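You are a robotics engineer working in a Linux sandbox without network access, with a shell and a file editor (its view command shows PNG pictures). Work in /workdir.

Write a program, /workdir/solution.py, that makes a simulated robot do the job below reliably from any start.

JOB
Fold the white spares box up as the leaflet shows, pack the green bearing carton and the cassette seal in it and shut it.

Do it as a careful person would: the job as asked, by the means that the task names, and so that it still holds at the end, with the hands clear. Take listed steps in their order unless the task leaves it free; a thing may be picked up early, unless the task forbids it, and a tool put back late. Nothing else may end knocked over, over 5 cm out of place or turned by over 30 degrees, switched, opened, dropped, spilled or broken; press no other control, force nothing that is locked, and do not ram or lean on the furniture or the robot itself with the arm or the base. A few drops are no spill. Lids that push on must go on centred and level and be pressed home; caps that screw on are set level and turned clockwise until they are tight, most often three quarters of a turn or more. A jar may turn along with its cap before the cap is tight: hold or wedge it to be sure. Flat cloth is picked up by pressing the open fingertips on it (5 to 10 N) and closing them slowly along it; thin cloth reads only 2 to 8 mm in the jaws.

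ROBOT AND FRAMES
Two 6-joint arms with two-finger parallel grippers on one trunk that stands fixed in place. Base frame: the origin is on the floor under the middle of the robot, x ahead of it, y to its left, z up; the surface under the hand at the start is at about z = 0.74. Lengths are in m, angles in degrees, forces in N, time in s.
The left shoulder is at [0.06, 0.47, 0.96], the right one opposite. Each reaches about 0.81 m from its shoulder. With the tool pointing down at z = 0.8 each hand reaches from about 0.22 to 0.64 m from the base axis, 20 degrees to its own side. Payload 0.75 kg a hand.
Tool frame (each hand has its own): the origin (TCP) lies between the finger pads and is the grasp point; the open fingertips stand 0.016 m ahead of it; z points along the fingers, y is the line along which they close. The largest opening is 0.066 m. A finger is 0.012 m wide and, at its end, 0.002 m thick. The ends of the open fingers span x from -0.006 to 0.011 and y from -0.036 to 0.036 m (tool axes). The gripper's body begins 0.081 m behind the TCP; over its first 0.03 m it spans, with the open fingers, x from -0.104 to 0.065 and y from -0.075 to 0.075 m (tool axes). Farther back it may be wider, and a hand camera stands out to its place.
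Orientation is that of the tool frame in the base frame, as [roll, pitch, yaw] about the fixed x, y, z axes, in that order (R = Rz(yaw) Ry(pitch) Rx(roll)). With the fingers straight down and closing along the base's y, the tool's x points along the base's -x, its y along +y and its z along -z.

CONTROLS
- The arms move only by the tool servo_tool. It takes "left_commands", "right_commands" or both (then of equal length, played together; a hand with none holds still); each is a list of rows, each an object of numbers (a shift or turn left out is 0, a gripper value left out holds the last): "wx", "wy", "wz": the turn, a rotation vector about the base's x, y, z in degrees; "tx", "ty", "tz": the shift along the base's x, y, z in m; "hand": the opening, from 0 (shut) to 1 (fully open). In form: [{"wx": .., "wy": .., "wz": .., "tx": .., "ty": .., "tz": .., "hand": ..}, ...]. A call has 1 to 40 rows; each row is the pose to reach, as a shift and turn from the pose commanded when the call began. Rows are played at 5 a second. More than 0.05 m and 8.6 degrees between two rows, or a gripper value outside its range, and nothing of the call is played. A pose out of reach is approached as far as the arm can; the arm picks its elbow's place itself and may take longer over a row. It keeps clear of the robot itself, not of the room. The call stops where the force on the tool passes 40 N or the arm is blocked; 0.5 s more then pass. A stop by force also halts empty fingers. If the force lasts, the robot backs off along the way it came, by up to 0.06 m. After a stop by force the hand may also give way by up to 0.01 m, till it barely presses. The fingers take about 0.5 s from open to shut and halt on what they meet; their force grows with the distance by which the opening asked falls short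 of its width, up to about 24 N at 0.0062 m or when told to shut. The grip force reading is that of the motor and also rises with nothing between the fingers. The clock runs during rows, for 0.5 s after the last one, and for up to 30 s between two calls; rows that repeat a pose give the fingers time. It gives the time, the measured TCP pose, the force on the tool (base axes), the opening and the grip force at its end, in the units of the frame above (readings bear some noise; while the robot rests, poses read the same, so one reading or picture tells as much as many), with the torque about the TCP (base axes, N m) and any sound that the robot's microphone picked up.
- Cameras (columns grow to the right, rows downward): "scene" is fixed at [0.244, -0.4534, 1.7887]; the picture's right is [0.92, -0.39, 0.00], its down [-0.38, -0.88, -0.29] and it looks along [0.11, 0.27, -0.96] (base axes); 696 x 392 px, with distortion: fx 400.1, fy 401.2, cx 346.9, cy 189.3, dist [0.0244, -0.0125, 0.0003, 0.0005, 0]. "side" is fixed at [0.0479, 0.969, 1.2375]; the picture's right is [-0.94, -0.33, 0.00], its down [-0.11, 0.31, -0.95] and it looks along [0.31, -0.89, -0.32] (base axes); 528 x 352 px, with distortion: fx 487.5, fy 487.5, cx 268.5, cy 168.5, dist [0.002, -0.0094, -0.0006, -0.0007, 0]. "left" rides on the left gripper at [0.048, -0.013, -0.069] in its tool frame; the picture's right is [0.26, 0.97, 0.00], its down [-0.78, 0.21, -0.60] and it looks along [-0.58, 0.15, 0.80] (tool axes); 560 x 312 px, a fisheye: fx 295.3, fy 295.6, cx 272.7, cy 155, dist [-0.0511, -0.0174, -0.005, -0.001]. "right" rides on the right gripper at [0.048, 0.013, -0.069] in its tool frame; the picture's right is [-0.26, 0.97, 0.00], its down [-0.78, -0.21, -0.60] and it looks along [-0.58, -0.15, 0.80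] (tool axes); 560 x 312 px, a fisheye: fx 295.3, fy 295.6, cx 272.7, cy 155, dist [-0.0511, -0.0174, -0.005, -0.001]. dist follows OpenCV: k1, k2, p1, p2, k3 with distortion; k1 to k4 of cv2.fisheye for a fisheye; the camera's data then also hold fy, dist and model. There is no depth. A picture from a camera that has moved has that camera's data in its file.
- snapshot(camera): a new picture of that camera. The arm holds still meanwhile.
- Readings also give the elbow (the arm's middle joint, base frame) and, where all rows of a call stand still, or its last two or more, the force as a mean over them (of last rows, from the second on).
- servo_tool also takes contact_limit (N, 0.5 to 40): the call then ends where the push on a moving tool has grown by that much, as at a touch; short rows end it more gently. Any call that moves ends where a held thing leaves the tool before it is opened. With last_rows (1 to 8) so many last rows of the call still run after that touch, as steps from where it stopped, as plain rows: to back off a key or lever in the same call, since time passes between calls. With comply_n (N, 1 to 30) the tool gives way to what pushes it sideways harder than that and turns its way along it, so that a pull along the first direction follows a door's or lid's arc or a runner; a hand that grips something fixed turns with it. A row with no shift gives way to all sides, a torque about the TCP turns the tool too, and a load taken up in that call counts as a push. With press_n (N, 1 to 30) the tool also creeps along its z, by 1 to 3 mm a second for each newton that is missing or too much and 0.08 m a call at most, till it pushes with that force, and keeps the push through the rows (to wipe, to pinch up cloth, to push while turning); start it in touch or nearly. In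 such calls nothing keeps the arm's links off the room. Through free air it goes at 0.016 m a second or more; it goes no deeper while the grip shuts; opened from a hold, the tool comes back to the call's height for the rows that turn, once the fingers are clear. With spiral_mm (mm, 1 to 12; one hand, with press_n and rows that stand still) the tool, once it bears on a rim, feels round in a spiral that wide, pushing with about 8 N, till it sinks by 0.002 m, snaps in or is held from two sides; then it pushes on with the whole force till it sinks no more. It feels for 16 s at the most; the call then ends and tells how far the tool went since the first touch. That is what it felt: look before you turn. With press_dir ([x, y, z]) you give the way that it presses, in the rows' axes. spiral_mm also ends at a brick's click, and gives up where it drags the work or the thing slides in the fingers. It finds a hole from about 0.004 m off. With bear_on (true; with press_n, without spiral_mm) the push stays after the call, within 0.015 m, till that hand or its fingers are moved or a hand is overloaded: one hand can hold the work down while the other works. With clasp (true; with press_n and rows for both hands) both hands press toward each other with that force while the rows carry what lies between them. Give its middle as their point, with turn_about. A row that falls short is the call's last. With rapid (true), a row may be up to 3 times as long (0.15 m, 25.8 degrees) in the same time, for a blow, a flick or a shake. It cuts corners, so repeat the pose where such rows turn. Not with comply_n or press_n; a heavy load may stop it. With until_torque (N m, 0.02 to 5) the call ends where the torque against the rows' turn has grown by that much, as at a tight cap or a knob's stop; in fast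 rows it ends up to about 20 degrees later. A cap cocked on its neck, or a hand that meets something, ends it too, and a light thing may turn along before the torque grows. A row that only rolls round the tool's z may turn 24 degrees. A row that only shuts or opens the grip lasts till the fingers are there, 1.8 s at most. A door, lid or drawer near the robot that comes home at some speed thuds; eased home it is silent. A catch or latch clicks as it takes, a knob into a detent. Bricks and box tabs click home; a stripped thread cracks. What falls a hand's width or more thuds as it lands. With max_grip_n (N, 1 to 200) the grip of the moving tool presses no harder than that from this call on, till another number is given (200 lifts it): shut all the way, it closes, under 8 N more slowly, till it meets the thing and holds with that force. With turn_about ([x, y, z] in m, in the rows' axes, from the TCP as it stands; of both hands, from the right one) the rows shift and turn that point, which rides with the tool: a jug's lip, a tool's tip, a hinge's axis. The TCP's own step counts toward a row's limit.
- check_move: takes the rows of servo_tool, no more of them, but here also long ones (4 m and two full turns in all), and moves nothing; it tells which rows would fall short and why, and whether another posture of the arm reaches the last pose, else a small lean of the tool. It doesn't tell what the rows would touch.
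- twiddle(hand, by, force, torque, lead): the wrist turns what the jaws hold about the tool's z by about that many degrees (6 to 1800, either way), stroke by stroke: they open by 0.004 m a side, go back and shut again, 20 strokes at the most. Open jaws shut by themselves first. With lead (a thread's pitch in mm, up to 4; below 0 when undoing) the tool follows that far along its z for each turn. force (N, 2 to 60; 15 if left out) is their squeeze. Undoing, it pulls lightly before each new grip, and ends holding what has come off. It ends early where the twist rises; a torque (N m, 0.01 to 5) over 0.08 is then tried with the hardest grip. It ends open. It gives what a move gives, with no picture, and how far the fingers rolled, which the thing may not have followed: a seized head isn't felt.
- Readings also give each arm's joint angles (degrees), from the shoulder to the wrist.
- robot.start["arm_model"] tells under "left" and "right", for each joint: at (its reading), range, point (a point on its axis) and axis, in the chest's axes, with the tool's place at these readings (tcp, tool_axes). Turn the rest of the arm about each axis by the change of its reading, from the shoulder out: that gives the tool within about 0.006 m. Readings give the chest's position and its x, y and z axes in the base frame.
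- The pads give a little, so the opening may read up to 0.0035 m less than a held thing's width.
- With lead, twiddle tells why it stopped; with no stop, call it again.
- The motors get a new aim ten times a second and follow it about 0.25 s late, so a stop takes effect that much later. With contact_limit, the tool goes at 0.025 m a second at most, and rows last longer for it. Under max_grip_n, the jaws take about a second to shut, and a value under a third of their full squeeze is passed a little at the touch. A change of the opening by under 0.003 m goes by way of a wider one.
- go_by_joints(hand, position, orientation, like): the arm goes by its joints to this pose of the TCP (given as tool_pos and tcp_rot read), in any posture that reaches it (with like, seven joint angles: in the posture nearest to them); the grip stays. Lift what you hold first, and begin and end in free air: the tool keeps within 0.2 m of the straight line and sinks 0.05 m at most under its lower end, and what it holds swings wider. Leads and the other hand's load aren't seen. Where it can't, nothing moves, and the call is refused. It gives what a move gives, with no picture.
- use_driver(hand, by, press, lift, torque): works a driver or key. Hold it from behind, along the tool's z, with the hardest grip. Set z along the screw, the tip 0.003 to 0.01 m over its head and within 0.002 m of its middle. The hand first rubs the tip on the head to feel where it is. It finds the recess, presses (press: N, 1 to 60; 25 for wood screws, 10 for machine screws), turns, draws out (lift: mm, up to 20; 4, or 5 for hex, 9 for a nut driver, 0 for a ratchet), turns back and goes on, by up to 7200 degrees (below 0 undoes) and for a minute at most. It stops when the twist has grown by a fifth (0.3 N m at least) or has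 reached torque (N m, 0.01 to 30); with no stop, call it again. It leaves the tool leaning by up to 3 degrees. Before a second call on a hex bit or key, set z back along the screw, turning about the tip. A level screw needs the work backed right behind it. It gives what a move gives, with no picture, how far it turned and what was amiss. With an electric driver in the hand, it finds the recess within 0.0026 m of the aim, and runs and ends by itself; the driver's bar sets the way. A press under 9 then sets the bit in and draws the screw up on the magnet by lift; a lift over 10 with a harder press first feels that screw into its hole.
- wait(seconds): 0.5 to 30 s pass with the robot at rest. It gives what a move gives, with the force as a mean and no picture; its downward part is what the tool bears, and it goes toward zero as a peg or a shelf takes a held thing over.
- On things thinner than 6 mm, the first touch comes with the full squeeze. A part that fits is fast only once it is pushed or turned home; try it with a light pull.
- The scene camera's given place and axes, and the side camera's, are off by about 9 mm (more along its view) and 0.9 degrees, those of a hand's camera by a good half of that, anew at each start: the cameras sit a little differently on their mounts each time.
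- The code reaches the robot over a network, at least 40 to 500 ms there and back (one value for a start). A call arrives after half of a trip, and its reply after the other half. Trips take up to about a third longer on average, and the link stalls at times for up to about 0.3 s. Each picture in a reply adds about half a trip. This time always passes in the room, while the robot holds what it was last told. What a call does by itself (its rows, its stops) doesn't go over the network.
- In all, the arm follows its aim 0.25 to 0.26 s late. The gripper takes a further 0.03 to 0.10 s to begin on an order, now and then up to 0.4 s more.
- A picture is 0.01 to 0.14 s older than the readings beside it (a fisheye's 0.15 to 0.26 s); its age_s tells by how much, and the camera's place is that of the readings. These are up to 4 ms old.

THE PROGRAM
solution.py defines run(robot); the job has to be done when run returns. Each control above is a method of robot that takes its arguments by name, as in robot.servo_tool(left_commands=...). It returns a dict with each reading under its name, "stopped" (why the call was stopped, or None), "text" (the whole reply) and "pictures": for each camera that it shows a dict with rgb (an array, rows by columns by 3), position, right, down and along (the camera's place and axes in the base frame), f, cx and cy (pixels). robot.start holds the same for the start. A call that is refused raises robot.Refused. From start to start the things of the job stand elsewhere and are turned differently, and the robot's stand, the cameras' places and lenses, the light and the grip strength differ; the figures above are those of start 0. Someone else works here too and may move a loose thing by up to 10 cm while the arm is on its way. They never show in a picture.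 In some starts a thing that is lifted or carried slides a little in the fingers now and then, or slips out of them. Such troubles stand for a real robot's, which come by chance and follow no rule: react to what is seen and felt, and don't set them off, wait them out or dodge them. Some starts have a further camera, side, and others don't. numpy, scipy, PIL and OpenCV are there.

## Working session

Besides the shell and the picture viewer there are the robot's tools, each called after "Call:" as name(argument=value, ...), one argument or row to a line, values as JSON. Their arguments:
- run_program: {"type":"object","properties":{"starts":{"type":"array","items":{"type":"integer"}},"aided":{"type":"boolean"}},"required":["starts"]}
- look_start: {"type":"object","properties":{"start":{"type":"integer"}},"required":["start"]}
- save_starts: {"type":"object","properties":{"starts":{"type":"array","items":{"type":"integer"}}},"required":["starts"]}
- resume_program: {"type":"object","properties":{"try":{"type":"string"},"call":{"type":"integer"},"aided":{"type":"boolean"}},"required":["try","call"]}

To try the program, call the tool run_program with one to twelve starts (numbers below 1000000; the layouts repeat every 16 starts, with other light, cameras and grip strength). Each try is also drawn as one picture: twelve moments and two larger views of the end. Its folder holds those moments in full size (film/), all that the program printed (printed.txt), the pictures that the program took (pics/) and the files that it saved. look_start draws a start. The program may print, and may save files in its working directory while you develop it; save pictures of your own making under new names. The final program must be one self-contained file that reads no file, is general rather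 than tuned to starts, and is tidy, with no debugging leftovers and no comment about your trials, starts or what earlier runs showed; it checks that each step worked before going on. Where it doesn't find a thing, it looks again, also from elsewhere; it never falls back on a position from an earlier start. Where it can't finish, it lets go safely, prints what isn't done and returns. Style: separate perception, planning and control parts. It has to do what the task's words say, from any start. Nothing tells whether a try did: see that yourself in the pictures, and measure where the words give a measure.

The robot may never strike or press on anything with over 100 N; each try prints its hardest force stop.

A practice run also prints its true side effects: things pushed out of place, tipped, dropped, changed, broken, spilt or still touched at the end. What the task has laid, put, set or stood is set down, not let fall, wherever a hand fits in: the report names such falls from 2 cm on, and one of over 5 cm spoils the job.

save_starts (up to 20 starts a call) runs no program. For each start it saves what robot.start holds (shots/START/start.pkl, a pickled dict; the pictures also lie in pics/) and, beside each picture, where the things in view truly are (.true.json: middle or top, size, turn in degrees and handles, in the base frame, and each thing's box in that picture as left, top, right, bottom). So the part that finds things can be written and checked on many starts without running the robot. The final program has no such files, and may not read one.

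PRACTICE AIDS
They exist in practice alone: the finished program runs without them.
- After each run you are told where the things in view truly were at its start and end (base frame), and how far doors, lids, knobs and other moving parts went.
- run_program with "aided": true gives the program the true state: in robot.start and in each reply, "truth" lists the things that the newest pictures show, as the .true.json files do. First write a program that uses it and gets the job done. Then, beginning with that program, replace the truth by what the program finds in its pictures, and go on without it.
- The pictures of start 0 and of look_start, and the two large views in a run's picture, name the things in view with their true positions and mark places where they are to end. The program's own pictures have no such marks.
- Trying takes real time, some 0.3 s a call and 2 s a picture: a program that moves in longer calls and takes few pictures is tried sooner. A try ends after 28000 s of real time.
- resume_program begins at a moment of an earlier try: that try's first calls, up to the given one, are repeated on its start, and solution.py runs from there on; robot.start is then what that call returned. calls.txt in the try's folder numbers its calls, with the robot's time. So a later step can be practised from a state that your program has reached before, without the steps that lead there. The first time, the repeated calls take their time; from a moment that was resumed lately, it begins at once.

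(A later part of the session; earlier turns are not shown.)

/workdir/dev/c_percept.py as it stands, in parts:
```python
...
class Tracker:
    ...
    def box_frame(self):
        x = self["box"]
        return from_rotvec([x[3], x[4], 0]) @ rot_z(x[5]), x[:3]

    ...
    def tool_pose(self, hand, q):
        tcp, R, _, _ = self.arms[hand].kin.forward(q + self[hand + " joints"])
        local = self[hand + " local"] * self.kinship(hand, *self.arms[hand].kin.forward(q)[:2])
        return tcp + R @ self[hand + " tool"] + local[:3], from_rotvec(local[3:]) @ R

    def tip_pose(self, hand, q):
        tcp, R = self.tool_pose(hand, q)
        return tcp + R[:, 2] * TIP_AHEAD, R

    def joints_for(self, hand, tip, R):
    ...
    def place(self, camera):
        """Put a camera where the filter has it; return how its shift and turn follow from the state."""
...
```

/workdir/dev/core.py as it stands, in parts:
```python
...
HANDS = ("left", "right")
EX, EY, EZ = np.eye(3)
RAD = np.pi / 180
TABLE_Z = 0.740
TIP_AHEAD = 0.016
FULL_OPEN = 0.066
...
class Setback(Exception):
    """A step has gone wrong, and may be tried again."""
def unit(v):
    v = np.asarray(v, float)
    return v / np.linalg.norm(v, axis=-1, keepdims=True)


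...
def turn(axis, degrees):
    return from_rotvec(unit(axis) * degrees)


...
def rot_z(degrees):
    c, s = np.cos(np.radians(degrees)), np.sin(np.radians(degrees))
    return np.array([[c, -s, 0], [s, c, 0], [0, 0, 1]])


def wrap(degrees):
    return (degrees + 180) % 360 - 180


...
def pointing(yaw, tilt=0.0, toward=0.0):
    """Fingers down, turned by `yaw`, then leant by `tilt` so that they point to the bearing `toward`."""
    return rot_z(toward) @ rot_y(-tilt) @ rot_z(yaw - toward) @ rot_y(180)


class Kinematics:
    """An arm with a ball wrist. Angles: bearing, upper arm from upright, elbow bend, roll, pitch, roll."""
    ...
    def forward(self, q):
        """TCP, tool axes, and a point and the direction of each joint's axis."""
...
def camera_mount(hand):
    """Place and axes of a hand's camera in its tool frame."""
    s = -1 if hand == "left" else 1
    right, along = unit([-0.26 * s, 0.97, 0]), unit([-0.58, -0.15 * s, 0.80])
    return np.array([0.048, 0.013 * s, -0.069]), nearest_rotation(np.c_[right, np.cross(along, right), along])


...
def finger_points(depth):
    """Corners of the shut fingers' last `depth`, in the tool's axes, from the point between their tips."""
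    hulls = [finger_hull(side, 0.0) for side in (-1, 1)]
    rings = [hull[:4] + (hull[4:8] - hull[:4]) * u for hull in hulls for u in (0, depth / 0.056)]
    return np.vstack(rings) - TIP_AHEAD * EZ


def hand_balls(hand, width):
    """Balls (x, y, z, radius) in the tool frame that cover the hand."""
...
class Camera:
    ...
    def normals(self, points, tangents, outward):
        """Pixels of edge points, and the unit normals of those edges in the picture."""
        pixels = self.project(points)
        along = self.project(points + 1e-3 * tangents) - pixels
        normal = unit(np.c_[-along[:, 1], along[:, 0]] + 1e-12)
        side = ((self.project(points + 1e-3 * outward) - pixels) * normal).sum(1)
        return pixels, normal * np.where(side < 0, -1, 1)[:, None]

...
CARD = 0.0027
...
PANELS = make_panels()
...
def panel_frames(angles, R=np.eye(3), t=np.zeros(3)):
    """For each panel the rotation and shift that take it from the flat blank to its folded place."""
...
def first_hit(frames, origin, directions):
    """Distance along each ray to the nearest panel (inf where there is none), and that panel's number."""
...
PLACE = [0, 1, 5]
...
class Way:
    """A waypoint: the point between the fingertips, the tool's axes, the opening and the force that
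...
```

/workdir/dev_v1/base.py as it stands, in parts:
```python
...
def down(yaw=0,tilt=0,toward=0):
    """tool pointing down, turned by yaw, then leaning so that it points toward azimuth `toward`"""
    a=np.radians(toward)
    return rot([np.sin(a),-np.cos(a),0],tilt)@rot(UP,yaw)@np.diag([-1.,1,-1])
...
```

```bash
cd /workdir; cat > dev/e_plan.py <<'E'
# ======================================================================================
# Planning: postures, free paths, and the waypoints of each handgrip
# ======================================================================================

TOP = 1000 * CARD
FINGER_BALLS = np.array([0, 1, 2, 5, 6, 7])


def bearing_of(v):
    return np.degrees(np.arctan2(v[1], v[0]))


def swung(point, hinge, degrees):
    """A point turned about a hinge (pivot, axis)."""
    return hinge[0] + turn(hinge[1], degrees) @ (point - hinge[0])


def across(R, direction):
    """The line along which the fingers close, in the sense nearer to `direction`."""
    return R[:, 1] * np.sign(R[:, 1] @ direction)


def standing_on(spot, R, width=0.0):
    """The waypoint that puts the fingertips' lowest corner on a spot."""
    corners = np.array([(x, y, 0) for x in (-0.0048, 0.0048) for y in (-0.002, 0.002)]) @ R.T
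    return Way(spot - corners[corners[:, 2] < corners[:, 2].min() + 3e-4].mean(0), R, width)


def in_free_air(ways):
    return [(way, {}) for way in ways]


class Planner:
    """Finds postures and paths with room to spare. The frame of work is the box's (mm, z up from the table)."""

    def __init__(self, arms, tracker):
        self.arms, self.tracker = arms, tracker
        self.furnish(None, [])

    def furnish(self, tray, low_things):
        """Set the blocks (middle, heading, half sizes) to keep out of: the robot's beam, the leaflet behind the
        work, the tote beyond the tray, and low things that may be passed closely."""
        far = max(0.65, self.tracker.table_edge + 0.37)
        left = 0.385 if tray is None else min(0.025 + tray[0][1] + np.abs(rot_z(tray[1])[1]) @ tray[2], 0.5)
        corners = np.array([[(-1, -1, 0), (0.185, 1, 0.88)], [(far + 0.01, -0.55, 0), (1, 0.1, 0.79)],
                            [(far + 0.04, -0.55, 0), (1, 0.1, 0.88)], [(far + 0.07, -0.55, 0), (1, 0.1, 1.02)],
                            [(0.27, max(left, 0.3), 0), (0.85, 0.85, 0.86)]])
        blocks = [((low + high) / 2, 0.0, (high - low) / 2) for low, high in corners] + low_things
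        self.blocks = [np.array(column) for column in zip(*[(middle, rot_z(h), half) for middle, h, half in blocks])]
        self.leeway = 0.006 * (np.arange(len(blocks)) >= len(corners))
        self.work_limits = np.array([far + 0.04, max(left, 0.3)])

    def at(self, x, y, z):
        box = self.tracker["box"]
        return np.array([box[0], box[1], TABLE_Z]) + self.axes() @ np.array([x, y, z]) / 1000

    def axes(self):
        return rot_z(self.tracker["box"][5])

    def local(self, point):
        return (point - self.at(0, 0, 0)) @ self.axes() * 1000

    def lean(self, yaw, tilt=0.0, toward=0.0, sideways=0.0):
        """Tool axes in the box's frame, rolled by `sideways` about the level line along `toward`."""
        return self.axes() @ turn(rot_z(toward) @ EX, sideways) @ pointing(yaw, tilt, toward)

    def hinge(self, crease):
        """A point on a crease and the direction about which it folds."""
        R, t = self.tracker.frames()[crease]
        return R @ PANELS[crease].pivot + t, R @ PANELS[crease].axis

    def on_panel(self, name, x, y, **angles):
        """A point of a panel's outer face, given by its place on the blank."""
        face, t = self.tracker.frames(**angles)[name]
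        return face @ [x / 1000, y / 1000, -CARD / 2] + t

    def away(self, hand, point):
        return bearing_of(point - self.arms[hand].kin.shoulder)

    def joints(self, hand, way):
        return self.tracker.joints_for(hand, way.tip, way.R)

    def balls(self, hand, q, width):
        """Balls (x, y, z, radius) that cover the hand and the forearm."""
        tcp, R = self.tracker.tool_pose(hand, q)
        elbow, wrist = self.arms[hand].kin.forward(q + self.tracker[hand + " joints"])[2][2:4]
        balls, u = hand_balls(hand, width), np.linspace(0, 1, 7)[:, None]
        return np.r_[np.c_[tcp + balls[:, :3] @ R.T, balls[:, 3]], np.c_[wrist + (elbow - wrist) * u, 0.04 + 0.02 * u]]

    def other_balls(self, hand, ways=()):
        """Balls that cover the other arm at these waypoints, or else where it is."""
        other = HANDS[hand == "left"]
        postures = [(self.joints(other, way), way.width) for way in ways] or [(self.arms[other].q, self.arms[other].width)]
        return np.vstack([self.balls(other, q, width) for q, width in postures])

    def room(self, hand, q, width, other, frames, touching=False):
        """Least clearance (mm) or joint margin (degrees) of a posture. Touching fingers do not count."""
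        margin = Kinematics.margin(q)
        if margin < 0:
            return margin - 50
        balls, (middles, turns, halves) = self.balls(hand, q, width), self.blocks
        gaps = [(np.linalg.norm(balls[:, None, :3] - other[:, :3], axis=2) - balls[:, 3:] - other[:, 3]).min() - 0.012]
        outside = np.abs(np.einsum("bki,kij->bkj", balls[:, None, :3] - middles, turns)) - halves
        gaps.append((np.linalg.norm(np.maximum(outside, 0), axis=2) - balls[:, 3:] + self.leeway).min())
        if touching:
            balls = np.delete(balls, FINGER_BALLS, 0)
        gaps.append((balls[:, 2] - balls[:, 3]).min() - TABLE_Z)
        for name, (R, t) in frames.items():
            spots = (balls[:, :3] - t) @ R
            beside = np.maximum((spots @ PANELS[name].normals.T - PANELS[name].limits).max(1), 0)
            gaps.append((np.hypot(beside, spots[:, 2]) - balls[:, 3]).min() - CARD / 2)
        return min(margin, 1000 * min(gaps))

    def room_at(self, hand, way):
        return self.room(hand, self.joints(hand, way), way.width, self.other_balls(hand), self.tracker.frames())

    def choose(self, hand, options, others=(), touching=True):
        """Of options (cost, result, [(way, frames), ...]), the result of the one with most room for its cost."""
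        other, best = self.other_balls(hand, others), (-np.inf, None, -np.inf)
        for cost, result, path in sorted(options, key=lambda option: option[0]):
            room, last = 12, None
            for way, frames in path:
                if room - cost <= best[0]:
                    break
                q = self.joints(hand, way)
                jump = last is not None and np.abs(q - last).max() > 150
                room, last = -99 if jump else min(room, self.room(hand, q, way.width, other, frames, touching)), q
            if room - cost > best[0]:
                best = (room - cost, result, room)
        self.least_room = best[2]
        if best[2] < (-6 if touching else 5):
            raise Setback(f"the {hand} hand finds no posture with enough room")
        return best[1]

    def route(self, hand, goal):
        """Waypoints through free air to `goal`, along straight lines in the joints."""
        arm, other, frames = self.arms[hand], self.other_balls(hand), self.tracker.frames()
        width = max(arm.width, goal.width)
        start, end = arm.aim, self.joints(hand, goal)
        needed = [min(14, self.room(hand, q, width, other, frames) - 1) for q in (start, end)]

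        def line(q0, q1):
            count = int(np.abs((q1 - q0) * [1, 1, 1, 0.4, 0.6, 0.3]).max() / 2.5) + 1
            return [q0 + (q1 - q0) * u for u in np.arange(1, count + 1) / count]

        def raised(q, height):
            tip, R = self.tracker.tip_pose(hand, q)
            return self.tracker.joints_for(hand, tip + height * EZ, R)

        def spare(q):
            need = min(14, *(n + 0.5 * np.abs(q - e)[:3].max() for n, e in zip(needed, (start, end))))
            return self.room(hand, q, width, other, frames) - need

        random, best = np.random.default_rng(0), (-np.inf, None)
        plans = [[]] + [[raised(start, h), raised(end, h)] for h in (0.03, 0.07, 0.12, 0.2)]
        for _ in range(80):
            middle = (start + end) / 2 + random.normal(0, [14, 10, 12, 15, 15, 15]) - [0, 14, 4, 0, 0, 0]
            plans.append([raised(start, random.uniform(0, 0.08)), middle, raised(end, random.uniform(0, 0.08))])
        for corners in plans:
            corners = [start, *corners, end]
            path, least = [q for q0, q1 in zip(corners, corners[1:]) for q in line(q0, q1)], np.inf
            for q in path:
                least = min(least, spare(q))
                if least <= best[0]:
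                    break
            best = max(best, (least, path), key=lambda entry: entry[0])
            if least >= 0:
                break
        if best[0] < -12:
            raise Setback(f"the {hand} hand finds no free path")
        return [Way(*self.tracker.tip_pose(hand, q), goal.width) for q in best[1]]

    def park(self, hand):
        s = 1 if hand == "left" else -1
        return Way(np.array([0.265, s * 0.55, 0.99]), pointing(-20 * s * (s < 0)), FULL_OPEN)

    def view(self, hand, target, distance, yaws, price=lambda sight: 8 * sight[2]):
        """A posture from which the hand's camera sees `target`, along the line of sight with the least price."""
        (place, axes), frames, options = camera_mount(hand), self.tracker.frames(), []
        sight = unit(axes @ [0, -0.2, 1])
        for yaw, tilt in product(yaws, range(-24, 45, 6)):
            R = pointing(yaw, tilt, yaw)
            way = Way(target - R @ (sight * distance + place - EZ * TIP_AHEAD), R, FULL_OPEN)
            options.append((price(R @ sight), way, [(way, frames)]))
        return self.choose(hand, options, touching=False)

    def view_of(self, crease, unlike):
        """A posture of the right hand that shows how far a crease is folded, from none of the directions `unlike`."""
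        frames = self.tracker.frames()
        R, t = frames[crease]
        corners = PANELS[crease].outline @ R.T + t
        target = corners.mean(0)

        def price(sight):
            rays = corners + 0.2 * (target - corners) - (target - 0.26 * sight)
            hidden = first_hit(frames, target - 0.26 * sight, unit(rays))[0] < np.linalg.norm(rays, axis=1) - 0.008
            return (8 * abs(abs(sight @ R[:, 2]) - 0.45) + 6 * abs(sight @ R @ PANELS[crease].axis) * (crease[-3:] != "ear") +
                    8 * hidden.mean() + 3 * sight[2] + 8 * sum(max(sight @ other - 0.7, 0) / 0.3 for other in unlike))

        return self.view("right", target, 0.26, range(-120, 181, 20), price)


class Handgrips(Planner):
    """The waypoints of each handgrip. Each list begins in free air."""

    def station(self, work):
        """Where the box (x, y, heading) lies within the reach that a kind of work needs."""
        edge = self.tracker.table_edge
        late, x = max(0.0, edge - 0.29), max(0.345, edge + 0.062)
        return np.array({"sides": (0.43 + 0.6 * late, -0.235 + 0.3 * late, -18),
                         "ears": (0.41 + 0.6 * late, -0.24 + 0.3 * late, 0),
                         "lid": (0.375 + 0.8 * late, -0.13 + 0.4 * late, 8),
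                         "packing": (x, -0.135 + 0.5 * (x - 0.345), 20)}[work])

    def pin(self, hand, spots, force, others=(), states=()):
        """Shut fingers press down on one of the spots, the first ones by choice."""
        states, options = states or [self.tracker.frames()], []
        for (number, spot), tilt, yaw in product(enumerate(spots), (0, 12, 22, 30, 37, 43), range(-120, 121, 30)):
            point = self.at(*spot)
            away = self.away(hand, point)
            for swerve in (0, -25, 25, -50, 50) if tilt else (0,):
                way = standing_on(point, pointing(away + yaw, tilt, away + swerve))
                options.append((number + tilt / 15 + abs(yaw) / 150 + abs(swerve) / 60, way, [(way, state) for state in states]))
        way = self.choose(hand, options, others)
        return [way.by(0.02 * EZ), way, Way(push=-force * EZ)]

    def drag(self, hand, goal):
        """A fingertip on the flat blank goes along as it slides to `goal`."""
        start, options = self.tracker.x[PLACE], []
        spots = [(-30, 180), (-75, 180), (-75, 128)] if hand == "left" else [(0, -125), (-60, -125), (-60, -220)]
        for (number, spot), tilt in product(enumerate(spots), range(0, 45, 6)):
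            points = [np.array([x, y, TABLE_Z + CARD]) + rot_z(yaw) @ [*spot, 0] / 1000 for x, y, yaw in np.linspace(start, goal, 7)]
            away = self.away(hand, points[3])
            ways = [standing_on(point, pointing(away, tilt, away)) for point in points]
            options.append((2 * number + tilt / 15, ways, in_free_air(ways[::3])))
        ways = self.choose(hand, options, [self.park(HANDS[hand == "left"])])
        for before, way in zip(ways, ways[1:]):
            way.push = 4.5 * unit(way.tip - before.tip + 1e-9) - 11 * EZ
        return [ways[0].by(0.02 * EZ), *ways]

    def side_grip(self, spots, places, others=()):
        """The right hand grips a side wall at one of the spots (side, y) and takes the box through `places`
        (x, y, heading, lift)."""
        frames, options = self.tracker.frames(), []
        for (number, (s, along)), yaw, roll in product(enumerate(spots), (90, -90), (0, -12, 12, -24, 24)):
            axes = self.axes().T @ self.lean(yaw, 3, 90 + 90 * s, roll)
            ways = [Way(np.array([x, y, TABLE_Z + lift]) + rot_z(heading) @ [s * 0.0975, along / 1000, 0.02], rot_z(heading) @ axes, 0.0)
                    for x, y, heading, lift in places]
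            astride = ways[0].by(0.004 * s * self.axes()[:, 0], width=0.036)
            options.append((number + abs(roll) / 5, [astride.by(0.05 * EZ), astride, *ways], [(astride, frames), (ways[-1], {})]))
        return self.choose("right", options, others)

    def tipped(self, side, degrees):
        """The blank when it is tipped up about a side that stays on the table."""
        (pivot, axis), (R, t) = self.hinge(side), self.tracker.box_frame()
        return panel_frames({side: degrees}, turn(-axis, degrees) @ R, swung(t, (pivot, -axis), degrees))

    def tip_up(self, side, hand, along, angle):
        """One open finger takes the blank by the edge opposite `side` and tips it up. That edge is either raised, and
        the finger goes under it, or it is flat, and the finger holds it by pressing against it."""
        s, (pivot, axis) = 1 if side == "far" else -1, self.hinge(side)
        inward, angles, options = s * self.axes()[:, 0], np.linspace(0, angle, 8), []
        R, t = self.tracker.frames()["near" if s > 0 else "far"]
        edge = R @ [-s * 0.1465, along / 1000, 0] + t
        raised = edge[2] > TABLE_Z + 0.009
        grasp, toward = edge + 0.015 * inward * raised + (TABLE_Z + 0.003 * raised - edge[2]) * EZ, 90 - 90 * s
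        for yaw, tilt, roll in product((90, -90), (40, 34) if raised else (8, 16), range(-40, 41, 8)):
            R = self.lean(toward + yaw, tilt, toward, roll)
            middle = FULL_OPEN / 2 * across(R, inward) + 0.0048 * abs(R[2, 0]) * EZ
            ways = [Way(swung(grasp, (pivot, -axis), a) + middle, R, FULL_OPEN,
                        None if raised else turn(-axis, a) @ (7 * inward + 1.5 * EZ)) for a in angles]
            options.append((abs(roll) / 10 + abs(tilt - 40 * raised) / 3, ways, in_free_air(ways[::7])))
        ways = self.choose(hand, options)
        outside = ways[0].by(-(0.026 if raised else 0.009) * inward, push=None)
        return [outside.by(0.02 * EZ), outside, *ways]

    def side_fold(self, side, most):
        """The jaws close on a side as its edge comes up and lean over with it; then the outer finger presses it
        down to `most`. The last four waypoints let it come back."""
        bearing, rest, options = 0 if side == "far" else 180, self.tracker.angle(side), []
        out, depth = self.axes() @ rot_z(bearing) @ EX, np.clip(50 * np.sin(rest * RAD) - 1.5, 8, 17)

        def wall(along, angle, lever):
            return self.at(0, along, 1.4 + lever * np.sin(angle * RAD)) + (96.5 + lever * np.cos(angle * RAD)) * out / 1000

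        for yaw, roll, along in product((90, -90), (0, -10, 10, -20, 20), (0, -40, 40)):
            upright = self.lean(bearing + yaw, 0, bearing, roll)
            ways = [Way(wall(along, rest, 50) + depth / 1000 * upright[:, 2] - 0.024 * across(upright, out), upright, FULL_OPEN, -3 * EZ)]
            stages = [(angle, 0) for angle in np.linspace(min(rest, 80), 88, 8)] + [(88 + t, t) for t in np.linspace(6, 48, 6)]
            for (angle, tilt), squeeze in zip(stages, [0, 3] + [7] * 12):
                R, width = self.lean(bearing + yaw, tilt, bearing, roll), depth / np.tan((angle - tilt) * RAD) + 1
                ways.append(Way(wall(along, angle, 50) + (depth * R[:, 2] - width / 2 * across(R, out)) / 1000, R,
                                np.clip(width - squeeze, 0, 66) / 1000))
            for angle, tilt, force in ((136, 36, 7), (most - 4, 28, 7), (most, 25, 7), (132, 20, 5), (116, 12, 3), (100, 5, 1), (88, 0, 0)):
                R, width = self.lean(bearing + yaw, tilt, bearing, roll), 4 + depth * np.sin((angle - 88 - tilt) * RAD)
                normal = np.sin(angle * RAD) * out - np.cos(angle * RAD) * EZ
                tip = wall(along, angle, 50 - depth) + CARD / 2 * normal - width / 2000 * across(R, out)
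                ways.append(Way(tip, R, width / 1000, -force * unit(normal + EZ)))
            options.append((abs(roll) / 3 + abs(along) / 40, ways, in_free_air(ways[i] for i in (0, 8, 11, 14, 17))))
        ways = self.choose("right", options)
        return [ways[0].by((0.03 + depth / 1000) * EZ, push=None), ways[0].by(push=None), *ways]

    def ear_sweep(self, ear, most, others=()):
        """Shut fingers sweep an ear round, from just outside it to well past square."""
        spot = np.array([0.1165 if "far" in ear else -0.1165, 0.143 if "front" in ear else -0.143, 0])
        rest, away, options = self.tracker.angle(ear), self.away("right", self.hinge(ear)[0]), []
        states = [self.tracker.frames(**{ear: angle})[ear] for angle in (rest - 14, *np.linspace(rest, most, 11))]
        for tilt, swerve, yaw in product((0, 8, 16), (0, -50, 50), range(-120, 121, 30)):
            R = pointing(away + yaw, tilt, away + swerve)
            hull = finger_points(0.024) @ R.T
            ways = [Way(face @ spot + t - ((hull @ face[:, 2]).max() + CARD / 2) * face[:, 2], R, 0.0) for face, t in states]
            options.append((tilt / 3 + abs(yaw) / 100, ways, in_free_air(ways[i] for i in (0, 4, 7, 11))))
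        ways = self.choose("right", options, others)
        return [ways[0].by(0.045 * EZ), *ways]

    def front_raise(self, others=()):
        """The left hand's lower finger goes under the front's lifted edge and swings the front wall up."""
        hinge, angles, options = self.hinge("front"), np.array([4, 15, 30, 45, 60, 75, 85, 95]), []
        for along, toward, tilt, yaw in product((-20, -80), (-90, -75, -60, -45), (40, 44), (90, -90)):
            R = self.lean(toward + yaw, tilt, toward)
            ways = [Way(swung(self.at(along, 190, 0), hinge, angle) + across(R, EZ) * width / 2, R, width)
                    for angle, width in zip(angles, np.linspace(FULL_OPEN, 0.025, len(angles)))]
            ways.insert(0, ways[0].by(0.028 * self.axes()[:, 1]))
            options.append(((toward + 90) / 10 + (tilt - 40) / 4 + (along + 80) / 30, ways, in_free_air(ways[:2] + ways[-1:])))
        ways = self.choose("left", options, others)
        return [ways[0].by(0.02 * EZ), *ways]

    def roll(self, others=(), lever=39):
        """One left finger rolls the inner wall over and down, the other backs the front wall, and they close.

        A stage: the angles of front wall, rim and inner wall, the outer finger's gap, and the push in and down.
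        """
        front, rim, inner = map(self.tracker.angle, ("front", "rim", "inner"))
        bent = np.linspace((87, rim + 6, inner + 10), (90, 30, 90), max(int((135 - rim - inner) / 16), 2))[:-1]
        stages = [(front - 8, rim, inner, None, 0, 0), (front + 3, rim + 2, inner + 2, None, 1, 0),
                  (max(72, front + 4), rim + 5, inner + 5, None, 1.5, 2),
                  *[(*angles, None, max(4 * np.sin(sum(angles) * RAD), 0.5), 5) for angles in bent],
                  (90, 30, 90, 7, 0.5, 8), (90, 33, 102, 3, 1, 9), (90, 42, 110, -5, 3, 6), (90, 60, 110, -8, 3, 5),
                  (90, 80, 100, -10, 3, 5)]
        options = []
        for along, yaw, roll in product((-15, -30, -45), (0, 180), (0, 8, 16, 24)):
            ways = []
            for *angles, gap, inward, down in stages:
                face, t = panel_frames(dict(zip(("front", "rim", "inner"), angles)), t=EZ * CARD / 2)["inner"]
                if sum(angles) > 92:
                    tip = 1000 * (face @ [0, (158 + lever) / 1000, -CARD / 2] + t) + [0, 2 * max(np.sin(sum(angles) * RAD), 0), 0]
                else:
                    tip = 1000 * (face @ [0, 0.2055, -CARD / 2] + t) + [0, 2, lever - 47.5]
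                tilt, width = 28, 60
                if gap is not None:
                    span = 103 + max(gap, 0) - tip[1]
                    tilt = np.clip(np.arctan2(tip[2] - 14, span) / RAD, 1, 28)
                    width = span / np.cos(tilt * RAD)
                R = self.lean(yaw, tilt, -90, roll)
                ways.append(Way(self.at(along, *tip[1:]) + across(R, self.axes()[:, 1]) * width / 2000, R,
                                max(width + min(gap or 0, 0), 0) / 1000, self.axes() @ [0, -inward, -down]))
            options.append((abs(along + 30) / 10 + roll / 4, ways, in_free_air(ways[::-3] + ways[:1])))
        ways = self.choose("left", options, others)
        return [ways[0].by(0.04 * EZ), *ways]

    def lid_start(self):
        """A right fingertip presses against the flap's flat edge and takes the lid up by it."""
        inward, options = self.axes()[:, 1], []
        for yaw, roll in product((0, 180), (0, -8, 8)):
            ways = []
            for back, lid, tilt, force in ((0, 0, 12, 4), (1, 1, 12, 4), (3, 3, 16, 4), (5, 8, 22, 3.5), (7, 16, 30, 3), (8, 24, 36, 3)):
                face, t = self.tracker.frames(back=back, lid=lid, flap=lid / 8)["flap"]
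                R = self.lean(yaw, tilt, 90, roll)
                ways.append(Way(face @ [0, -0.387, -CARD / 2] + t + FULL_OPEN / 2 * across(R, inward), R, FULL_OPEN, force * face[:, 1]))
            options.append((abs(roll) / 3, ways, in_free_air(ways[::5])))
        ways = self.choose("right", options)
        outside = ways[0].by(-0.009 * inward, push=None)
        return [outside.by(0.02 * EZ), outside, *ways]

    def back_raise(self):
        """The right jaws take the raised flap and swing lid and back wall up."""
        inward, options = self.axes()[:, 1], []
        rest = [self.tracker.angle(name) for name in ("back", "lid", "flap")]
        course = [(8, 15, 2), (17, 15, 4), (27, 15, 5), *[(back, 15, 0) for back in (40, 53, 66, 79, 91)]]
        for yaw, roll, last in product((0, 180), (0, -8, 8), (42, 34, 26)):
            ways = []
            for back, lid, flap in [rest, *[stage for stage in course if sum(stage) > sum(rest)], (91, last, 0)]:
                face, t = self.tracker.frames(back=back, lid=lid, flap=flap)["flap"]
                tilt = min(90 - back - lid - flap, 43)
                R, width = self.lean(yaw, tilt, 90, roll), 0.05 * (90 - back - lid - flap - tilt) / 30
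                ways.append(Way(face @ [0, -0.387, 0] + t + 0.028 * R[:, 2] + width / 2 * across(R, inward), R, min(width, FULL_OPEN)))
            options.append((abs(roll) / 3 + (42 - last) / 4, ways, in_free_air(ways[::-3] + ways[:1])))
        ways = self.choose("right", options)
        below = ways[0].by(-0.008 * EZ, width=FULL_OPEN)
        return [below.by(-0.045 * unit(inward + ways[0].R[:, 2] * (sum(rest) > 35))), below, *ways]

    def lead(self, crease, grips, courses):
        """The right jaws grip a panel of the standing lid and lead it along one of the courses.

        A grip: cost, place on the blank, bearing. A course lists stages: the angles of back wall, lid and the panel,
        the pull along the lid, and a time to hold. Returns the free waypoint, then each stage's waypoints and time.
        """
        rest, options = [*(self.tracker.angle(name) for name in ("back", "lid", crease)), 0, 0], []
        for (cost, spot, bearing), flip, (extra, course) in product(grips, (1, -1), enumerate(courses)):
            along = rot_z(bearing) @ EX
            axes, stages, legs = np.c_[np.cross(flip * EZ, along), flip * EZ, along], np.array([rest, *course], float), []
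            for first, last in zip(stages, stages[1:]):
                ways = []
                for back, lid, angle, pull, _ in np.linspace(first, last, 5):
                    frames = self.tracker.frames(**{"back": back, "lid": lid, crease: angle})
                    face, t = frames[crease]
                    ways.append(Way(face @ [*spot, 0] / 1000 + t, face @ axes, 0.0, -pull * frames["lid"][0][:, 1]))
                legs.append((ways, last[4]))
            grip = legs[0][0][0]
            outside = grip.by(-0.055 * grip.R[:, 2], width=0.036)
            options.append((cost + extra, [outside, *legs], in_free_air([outside] + [way for ways, _ in legs for way in ways[::2]])))
        return self.choose("right", options)

    def wing_fold(self, wing, most):
        s, rest = 1 if "far" in wing else -1, self.tracker.angle(wing)
        grips = [(abs(lean - 28) / 2, (s * (122 - lean / 5), -307), 90 + s * lean) for lean in (20, 28)]
        return self.lead(wing, grips, [[(back, lid, max(rest, 30), 1, 0), (back, lid, most, 2, 10), (back, lid, 90, 0, 0)]
                                       for back, lid in ((50, 25), (60, 28), (68, 35), (42, 18))])

    def flap_fold(self):
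        grips = [(abs(x) / 30 + abs(lean) / 5, (x, -359), 90 + lean) for x in (0, -30, 30) for lean in (0, -15, 15)]
        return self.lead("flap", grips, [[(45, 25, 30, 1, 0), (back, 18, 98, 4, 5), (50, 22, 56, 2, 0), (91, 17, back + 4, 4, 6),
                                          (52, 25, 54, 0, 0)] for back in (40, 36, 32, 28, 24)])

    def packing(self, item, spots):
        """The left hand takes an item from above, carries it low, and sets it down level on one of the spots."""
        frames, foot, options = self.tracker.frames(), np.array([*item.place[:2], item.FOOT]), []
        away = self.away("left", foot)
        bearings = away + (wrap(item.place[2] + np.arange(0, 360, 90) - away) if item.square else np.arange(-45, 46, 15))
        for tilt, bearing, (number, spot), swerve in product((8, 16, 23, 29, 35, 40), bearings[np.abs(bearings - away) < 91],
                                                             enumerate(spots), (0, 15, 30, 45)):
            ends = [(foot, bearing), (self.at(*spot, TOP), self.tracker["box"][5] - 90 + swerve)]
            ways = []
            for u in np.linspace(0, 1, 9):
                point, toward = (a + (b - a) * u for a, b in zip(*ends))
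                R, beside = pointing(toward, tilt, toward), (np.abs(self.local(point)[:2]) - 100).max()
                lift = np.interp(beside, (65, 115), (0.066, 0.03))
                ways.append(standing_on(point + 0.003 * (EZ + R[:, 2] * [1, 1, 0]) + lift * EZ, R))
                if u in (0, 1):
                    ways.insert(len(ways) * int(u), ways[-1].by(-lift * EZ, width=FULL_OPEN))
            cost = tilt / 10 + abs(bearing - away) / 40 + number / 2 + swerve / 15
            options.append((cost, ways, [(ways[i], frames) for i in (-1, 0, 5, -2)]))
        ways = self.choose("left", options)
        return [ways[0].by(0.045 * EZ), *ways]

    def straddle(self, first, second, yaw, roll):
        """The waypoint that puts the fingertips on two points of a plane across the lid's crease."""
        _, y, z = (second - first) @ self.axes() * np.sign((second - first) @ self.axes()[:, 1])
        return Way((first + second) / 2, self.lean(yaw, np.arctan2(z, y) / RAD, 90, roll), np.linalg.norm(second - first))

    def lid_swing(self, others=()):
        """The right hand swings the lid over and ends with one finger on it and the other behind the back wall."""
        back, lid, options = self.tracker.angle("back"), self.tracker.angle("lid"), []
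        stages = [(back - 6, lid - 4, 0.066), *[(b, lid + (b - back) / 3, 0.066) for b in np.linspace(back, 90, 6)],
                  (90, max(54, lid), 0.06), (90, max(57, lid), 0.052)]
        for x, yaw, roll in product((0, -25, 25), (0, 180), (0, -10, 10)):
            ways = []
            for b, l, width in stages:
                tip = self.on_panel("lid", x, -190, back=b, lid=l) + 0.002 * EZ
                ways.append(self.straddle(tip - width * self.axes() @ unit([0, 1, 1.05]), tip, yaw, roll))
                ways[-1].push = self.axes() @ [0, 1, -1] * np.interp(b, (min(back, 89), 90), (0, 1))
            options.append((abs(x) / 15 + abs(roll) / 4, ways, in_free_air(ways[::4])))
        ways = self.choose("right", options, others)
        return [ways[0].by(-0.02 * self.axes()[:, 1]), *ways]

    def front_stop(self, others):
        """A left finger stands before the front wall, so that the box cannot slide."""
        options, states = [], [self.tracker.frames(back=91, lid=lid) for lid in (50, 57)]
        for x, yaw, roll in product((0, -25, -50), (0, 180), (0, 12, 24)):
            way = self.straddle(self.at(x, 105, 42), self.at(x, 160, 18), yaw, roll)
            options.append((abs(x) / 15 + roll / 6, way, [(way, frames) for frames in states]))
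        way = self.choose("left", options, others)
        return [way.by(self.axes() @ [0, 0.012, 0.02]), way]

    def tuck(self):
        """One left finger brings the lid down while the other bends the flap in behind the front wall."""
        rest, options = self.tracker.angle("flap"), []
        stages = [(self.tracker.angle("lid"), rest - 10), (67, rest + 5), (70, 78), (73, 100), (77, 101), (81, 96)]
        for x, yaw, roll in product((0, -20, -40), (0, 180), (0, 10, -10, 20, -20)):
            ways = []
            for lid, flap in stages:
                upper, lower = (self.on_panel(name, x, y, back=90, lid=lid, flap=flap) for name, y in (("lid", -313), ("flap", -373)))
                upper[2] = max(upper[2] + 0.002, lower[2] + 0.015)
                ways.append(self.straddle(upper, lower, yaw, roll))
                ways[-1].push = self.axes() @ [0, -np.clip((flap - rest) / 14, 0, 3), -1]
            for lid, y, z in ((82, 103, 62), (84, 115, 52), (90, 115, 34)):
                ways.append(self.straddle(self.on_panel("lid", x, -313, back=90, lid=lid), self.at(x, y, z), yaw, roll))
                ways[-1].push = -2 * EZ
            options.append((abs(x) / 15 + abs(roll) / 4, ways, in_free_air(ways[::-2] + ways[:1])))
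        ways = self.choose("left", options)
        return [ways[0].by(0.03 * EZ, width=FULL_OPEN, push=None), *ways]


E
```

```text
(no output)
```

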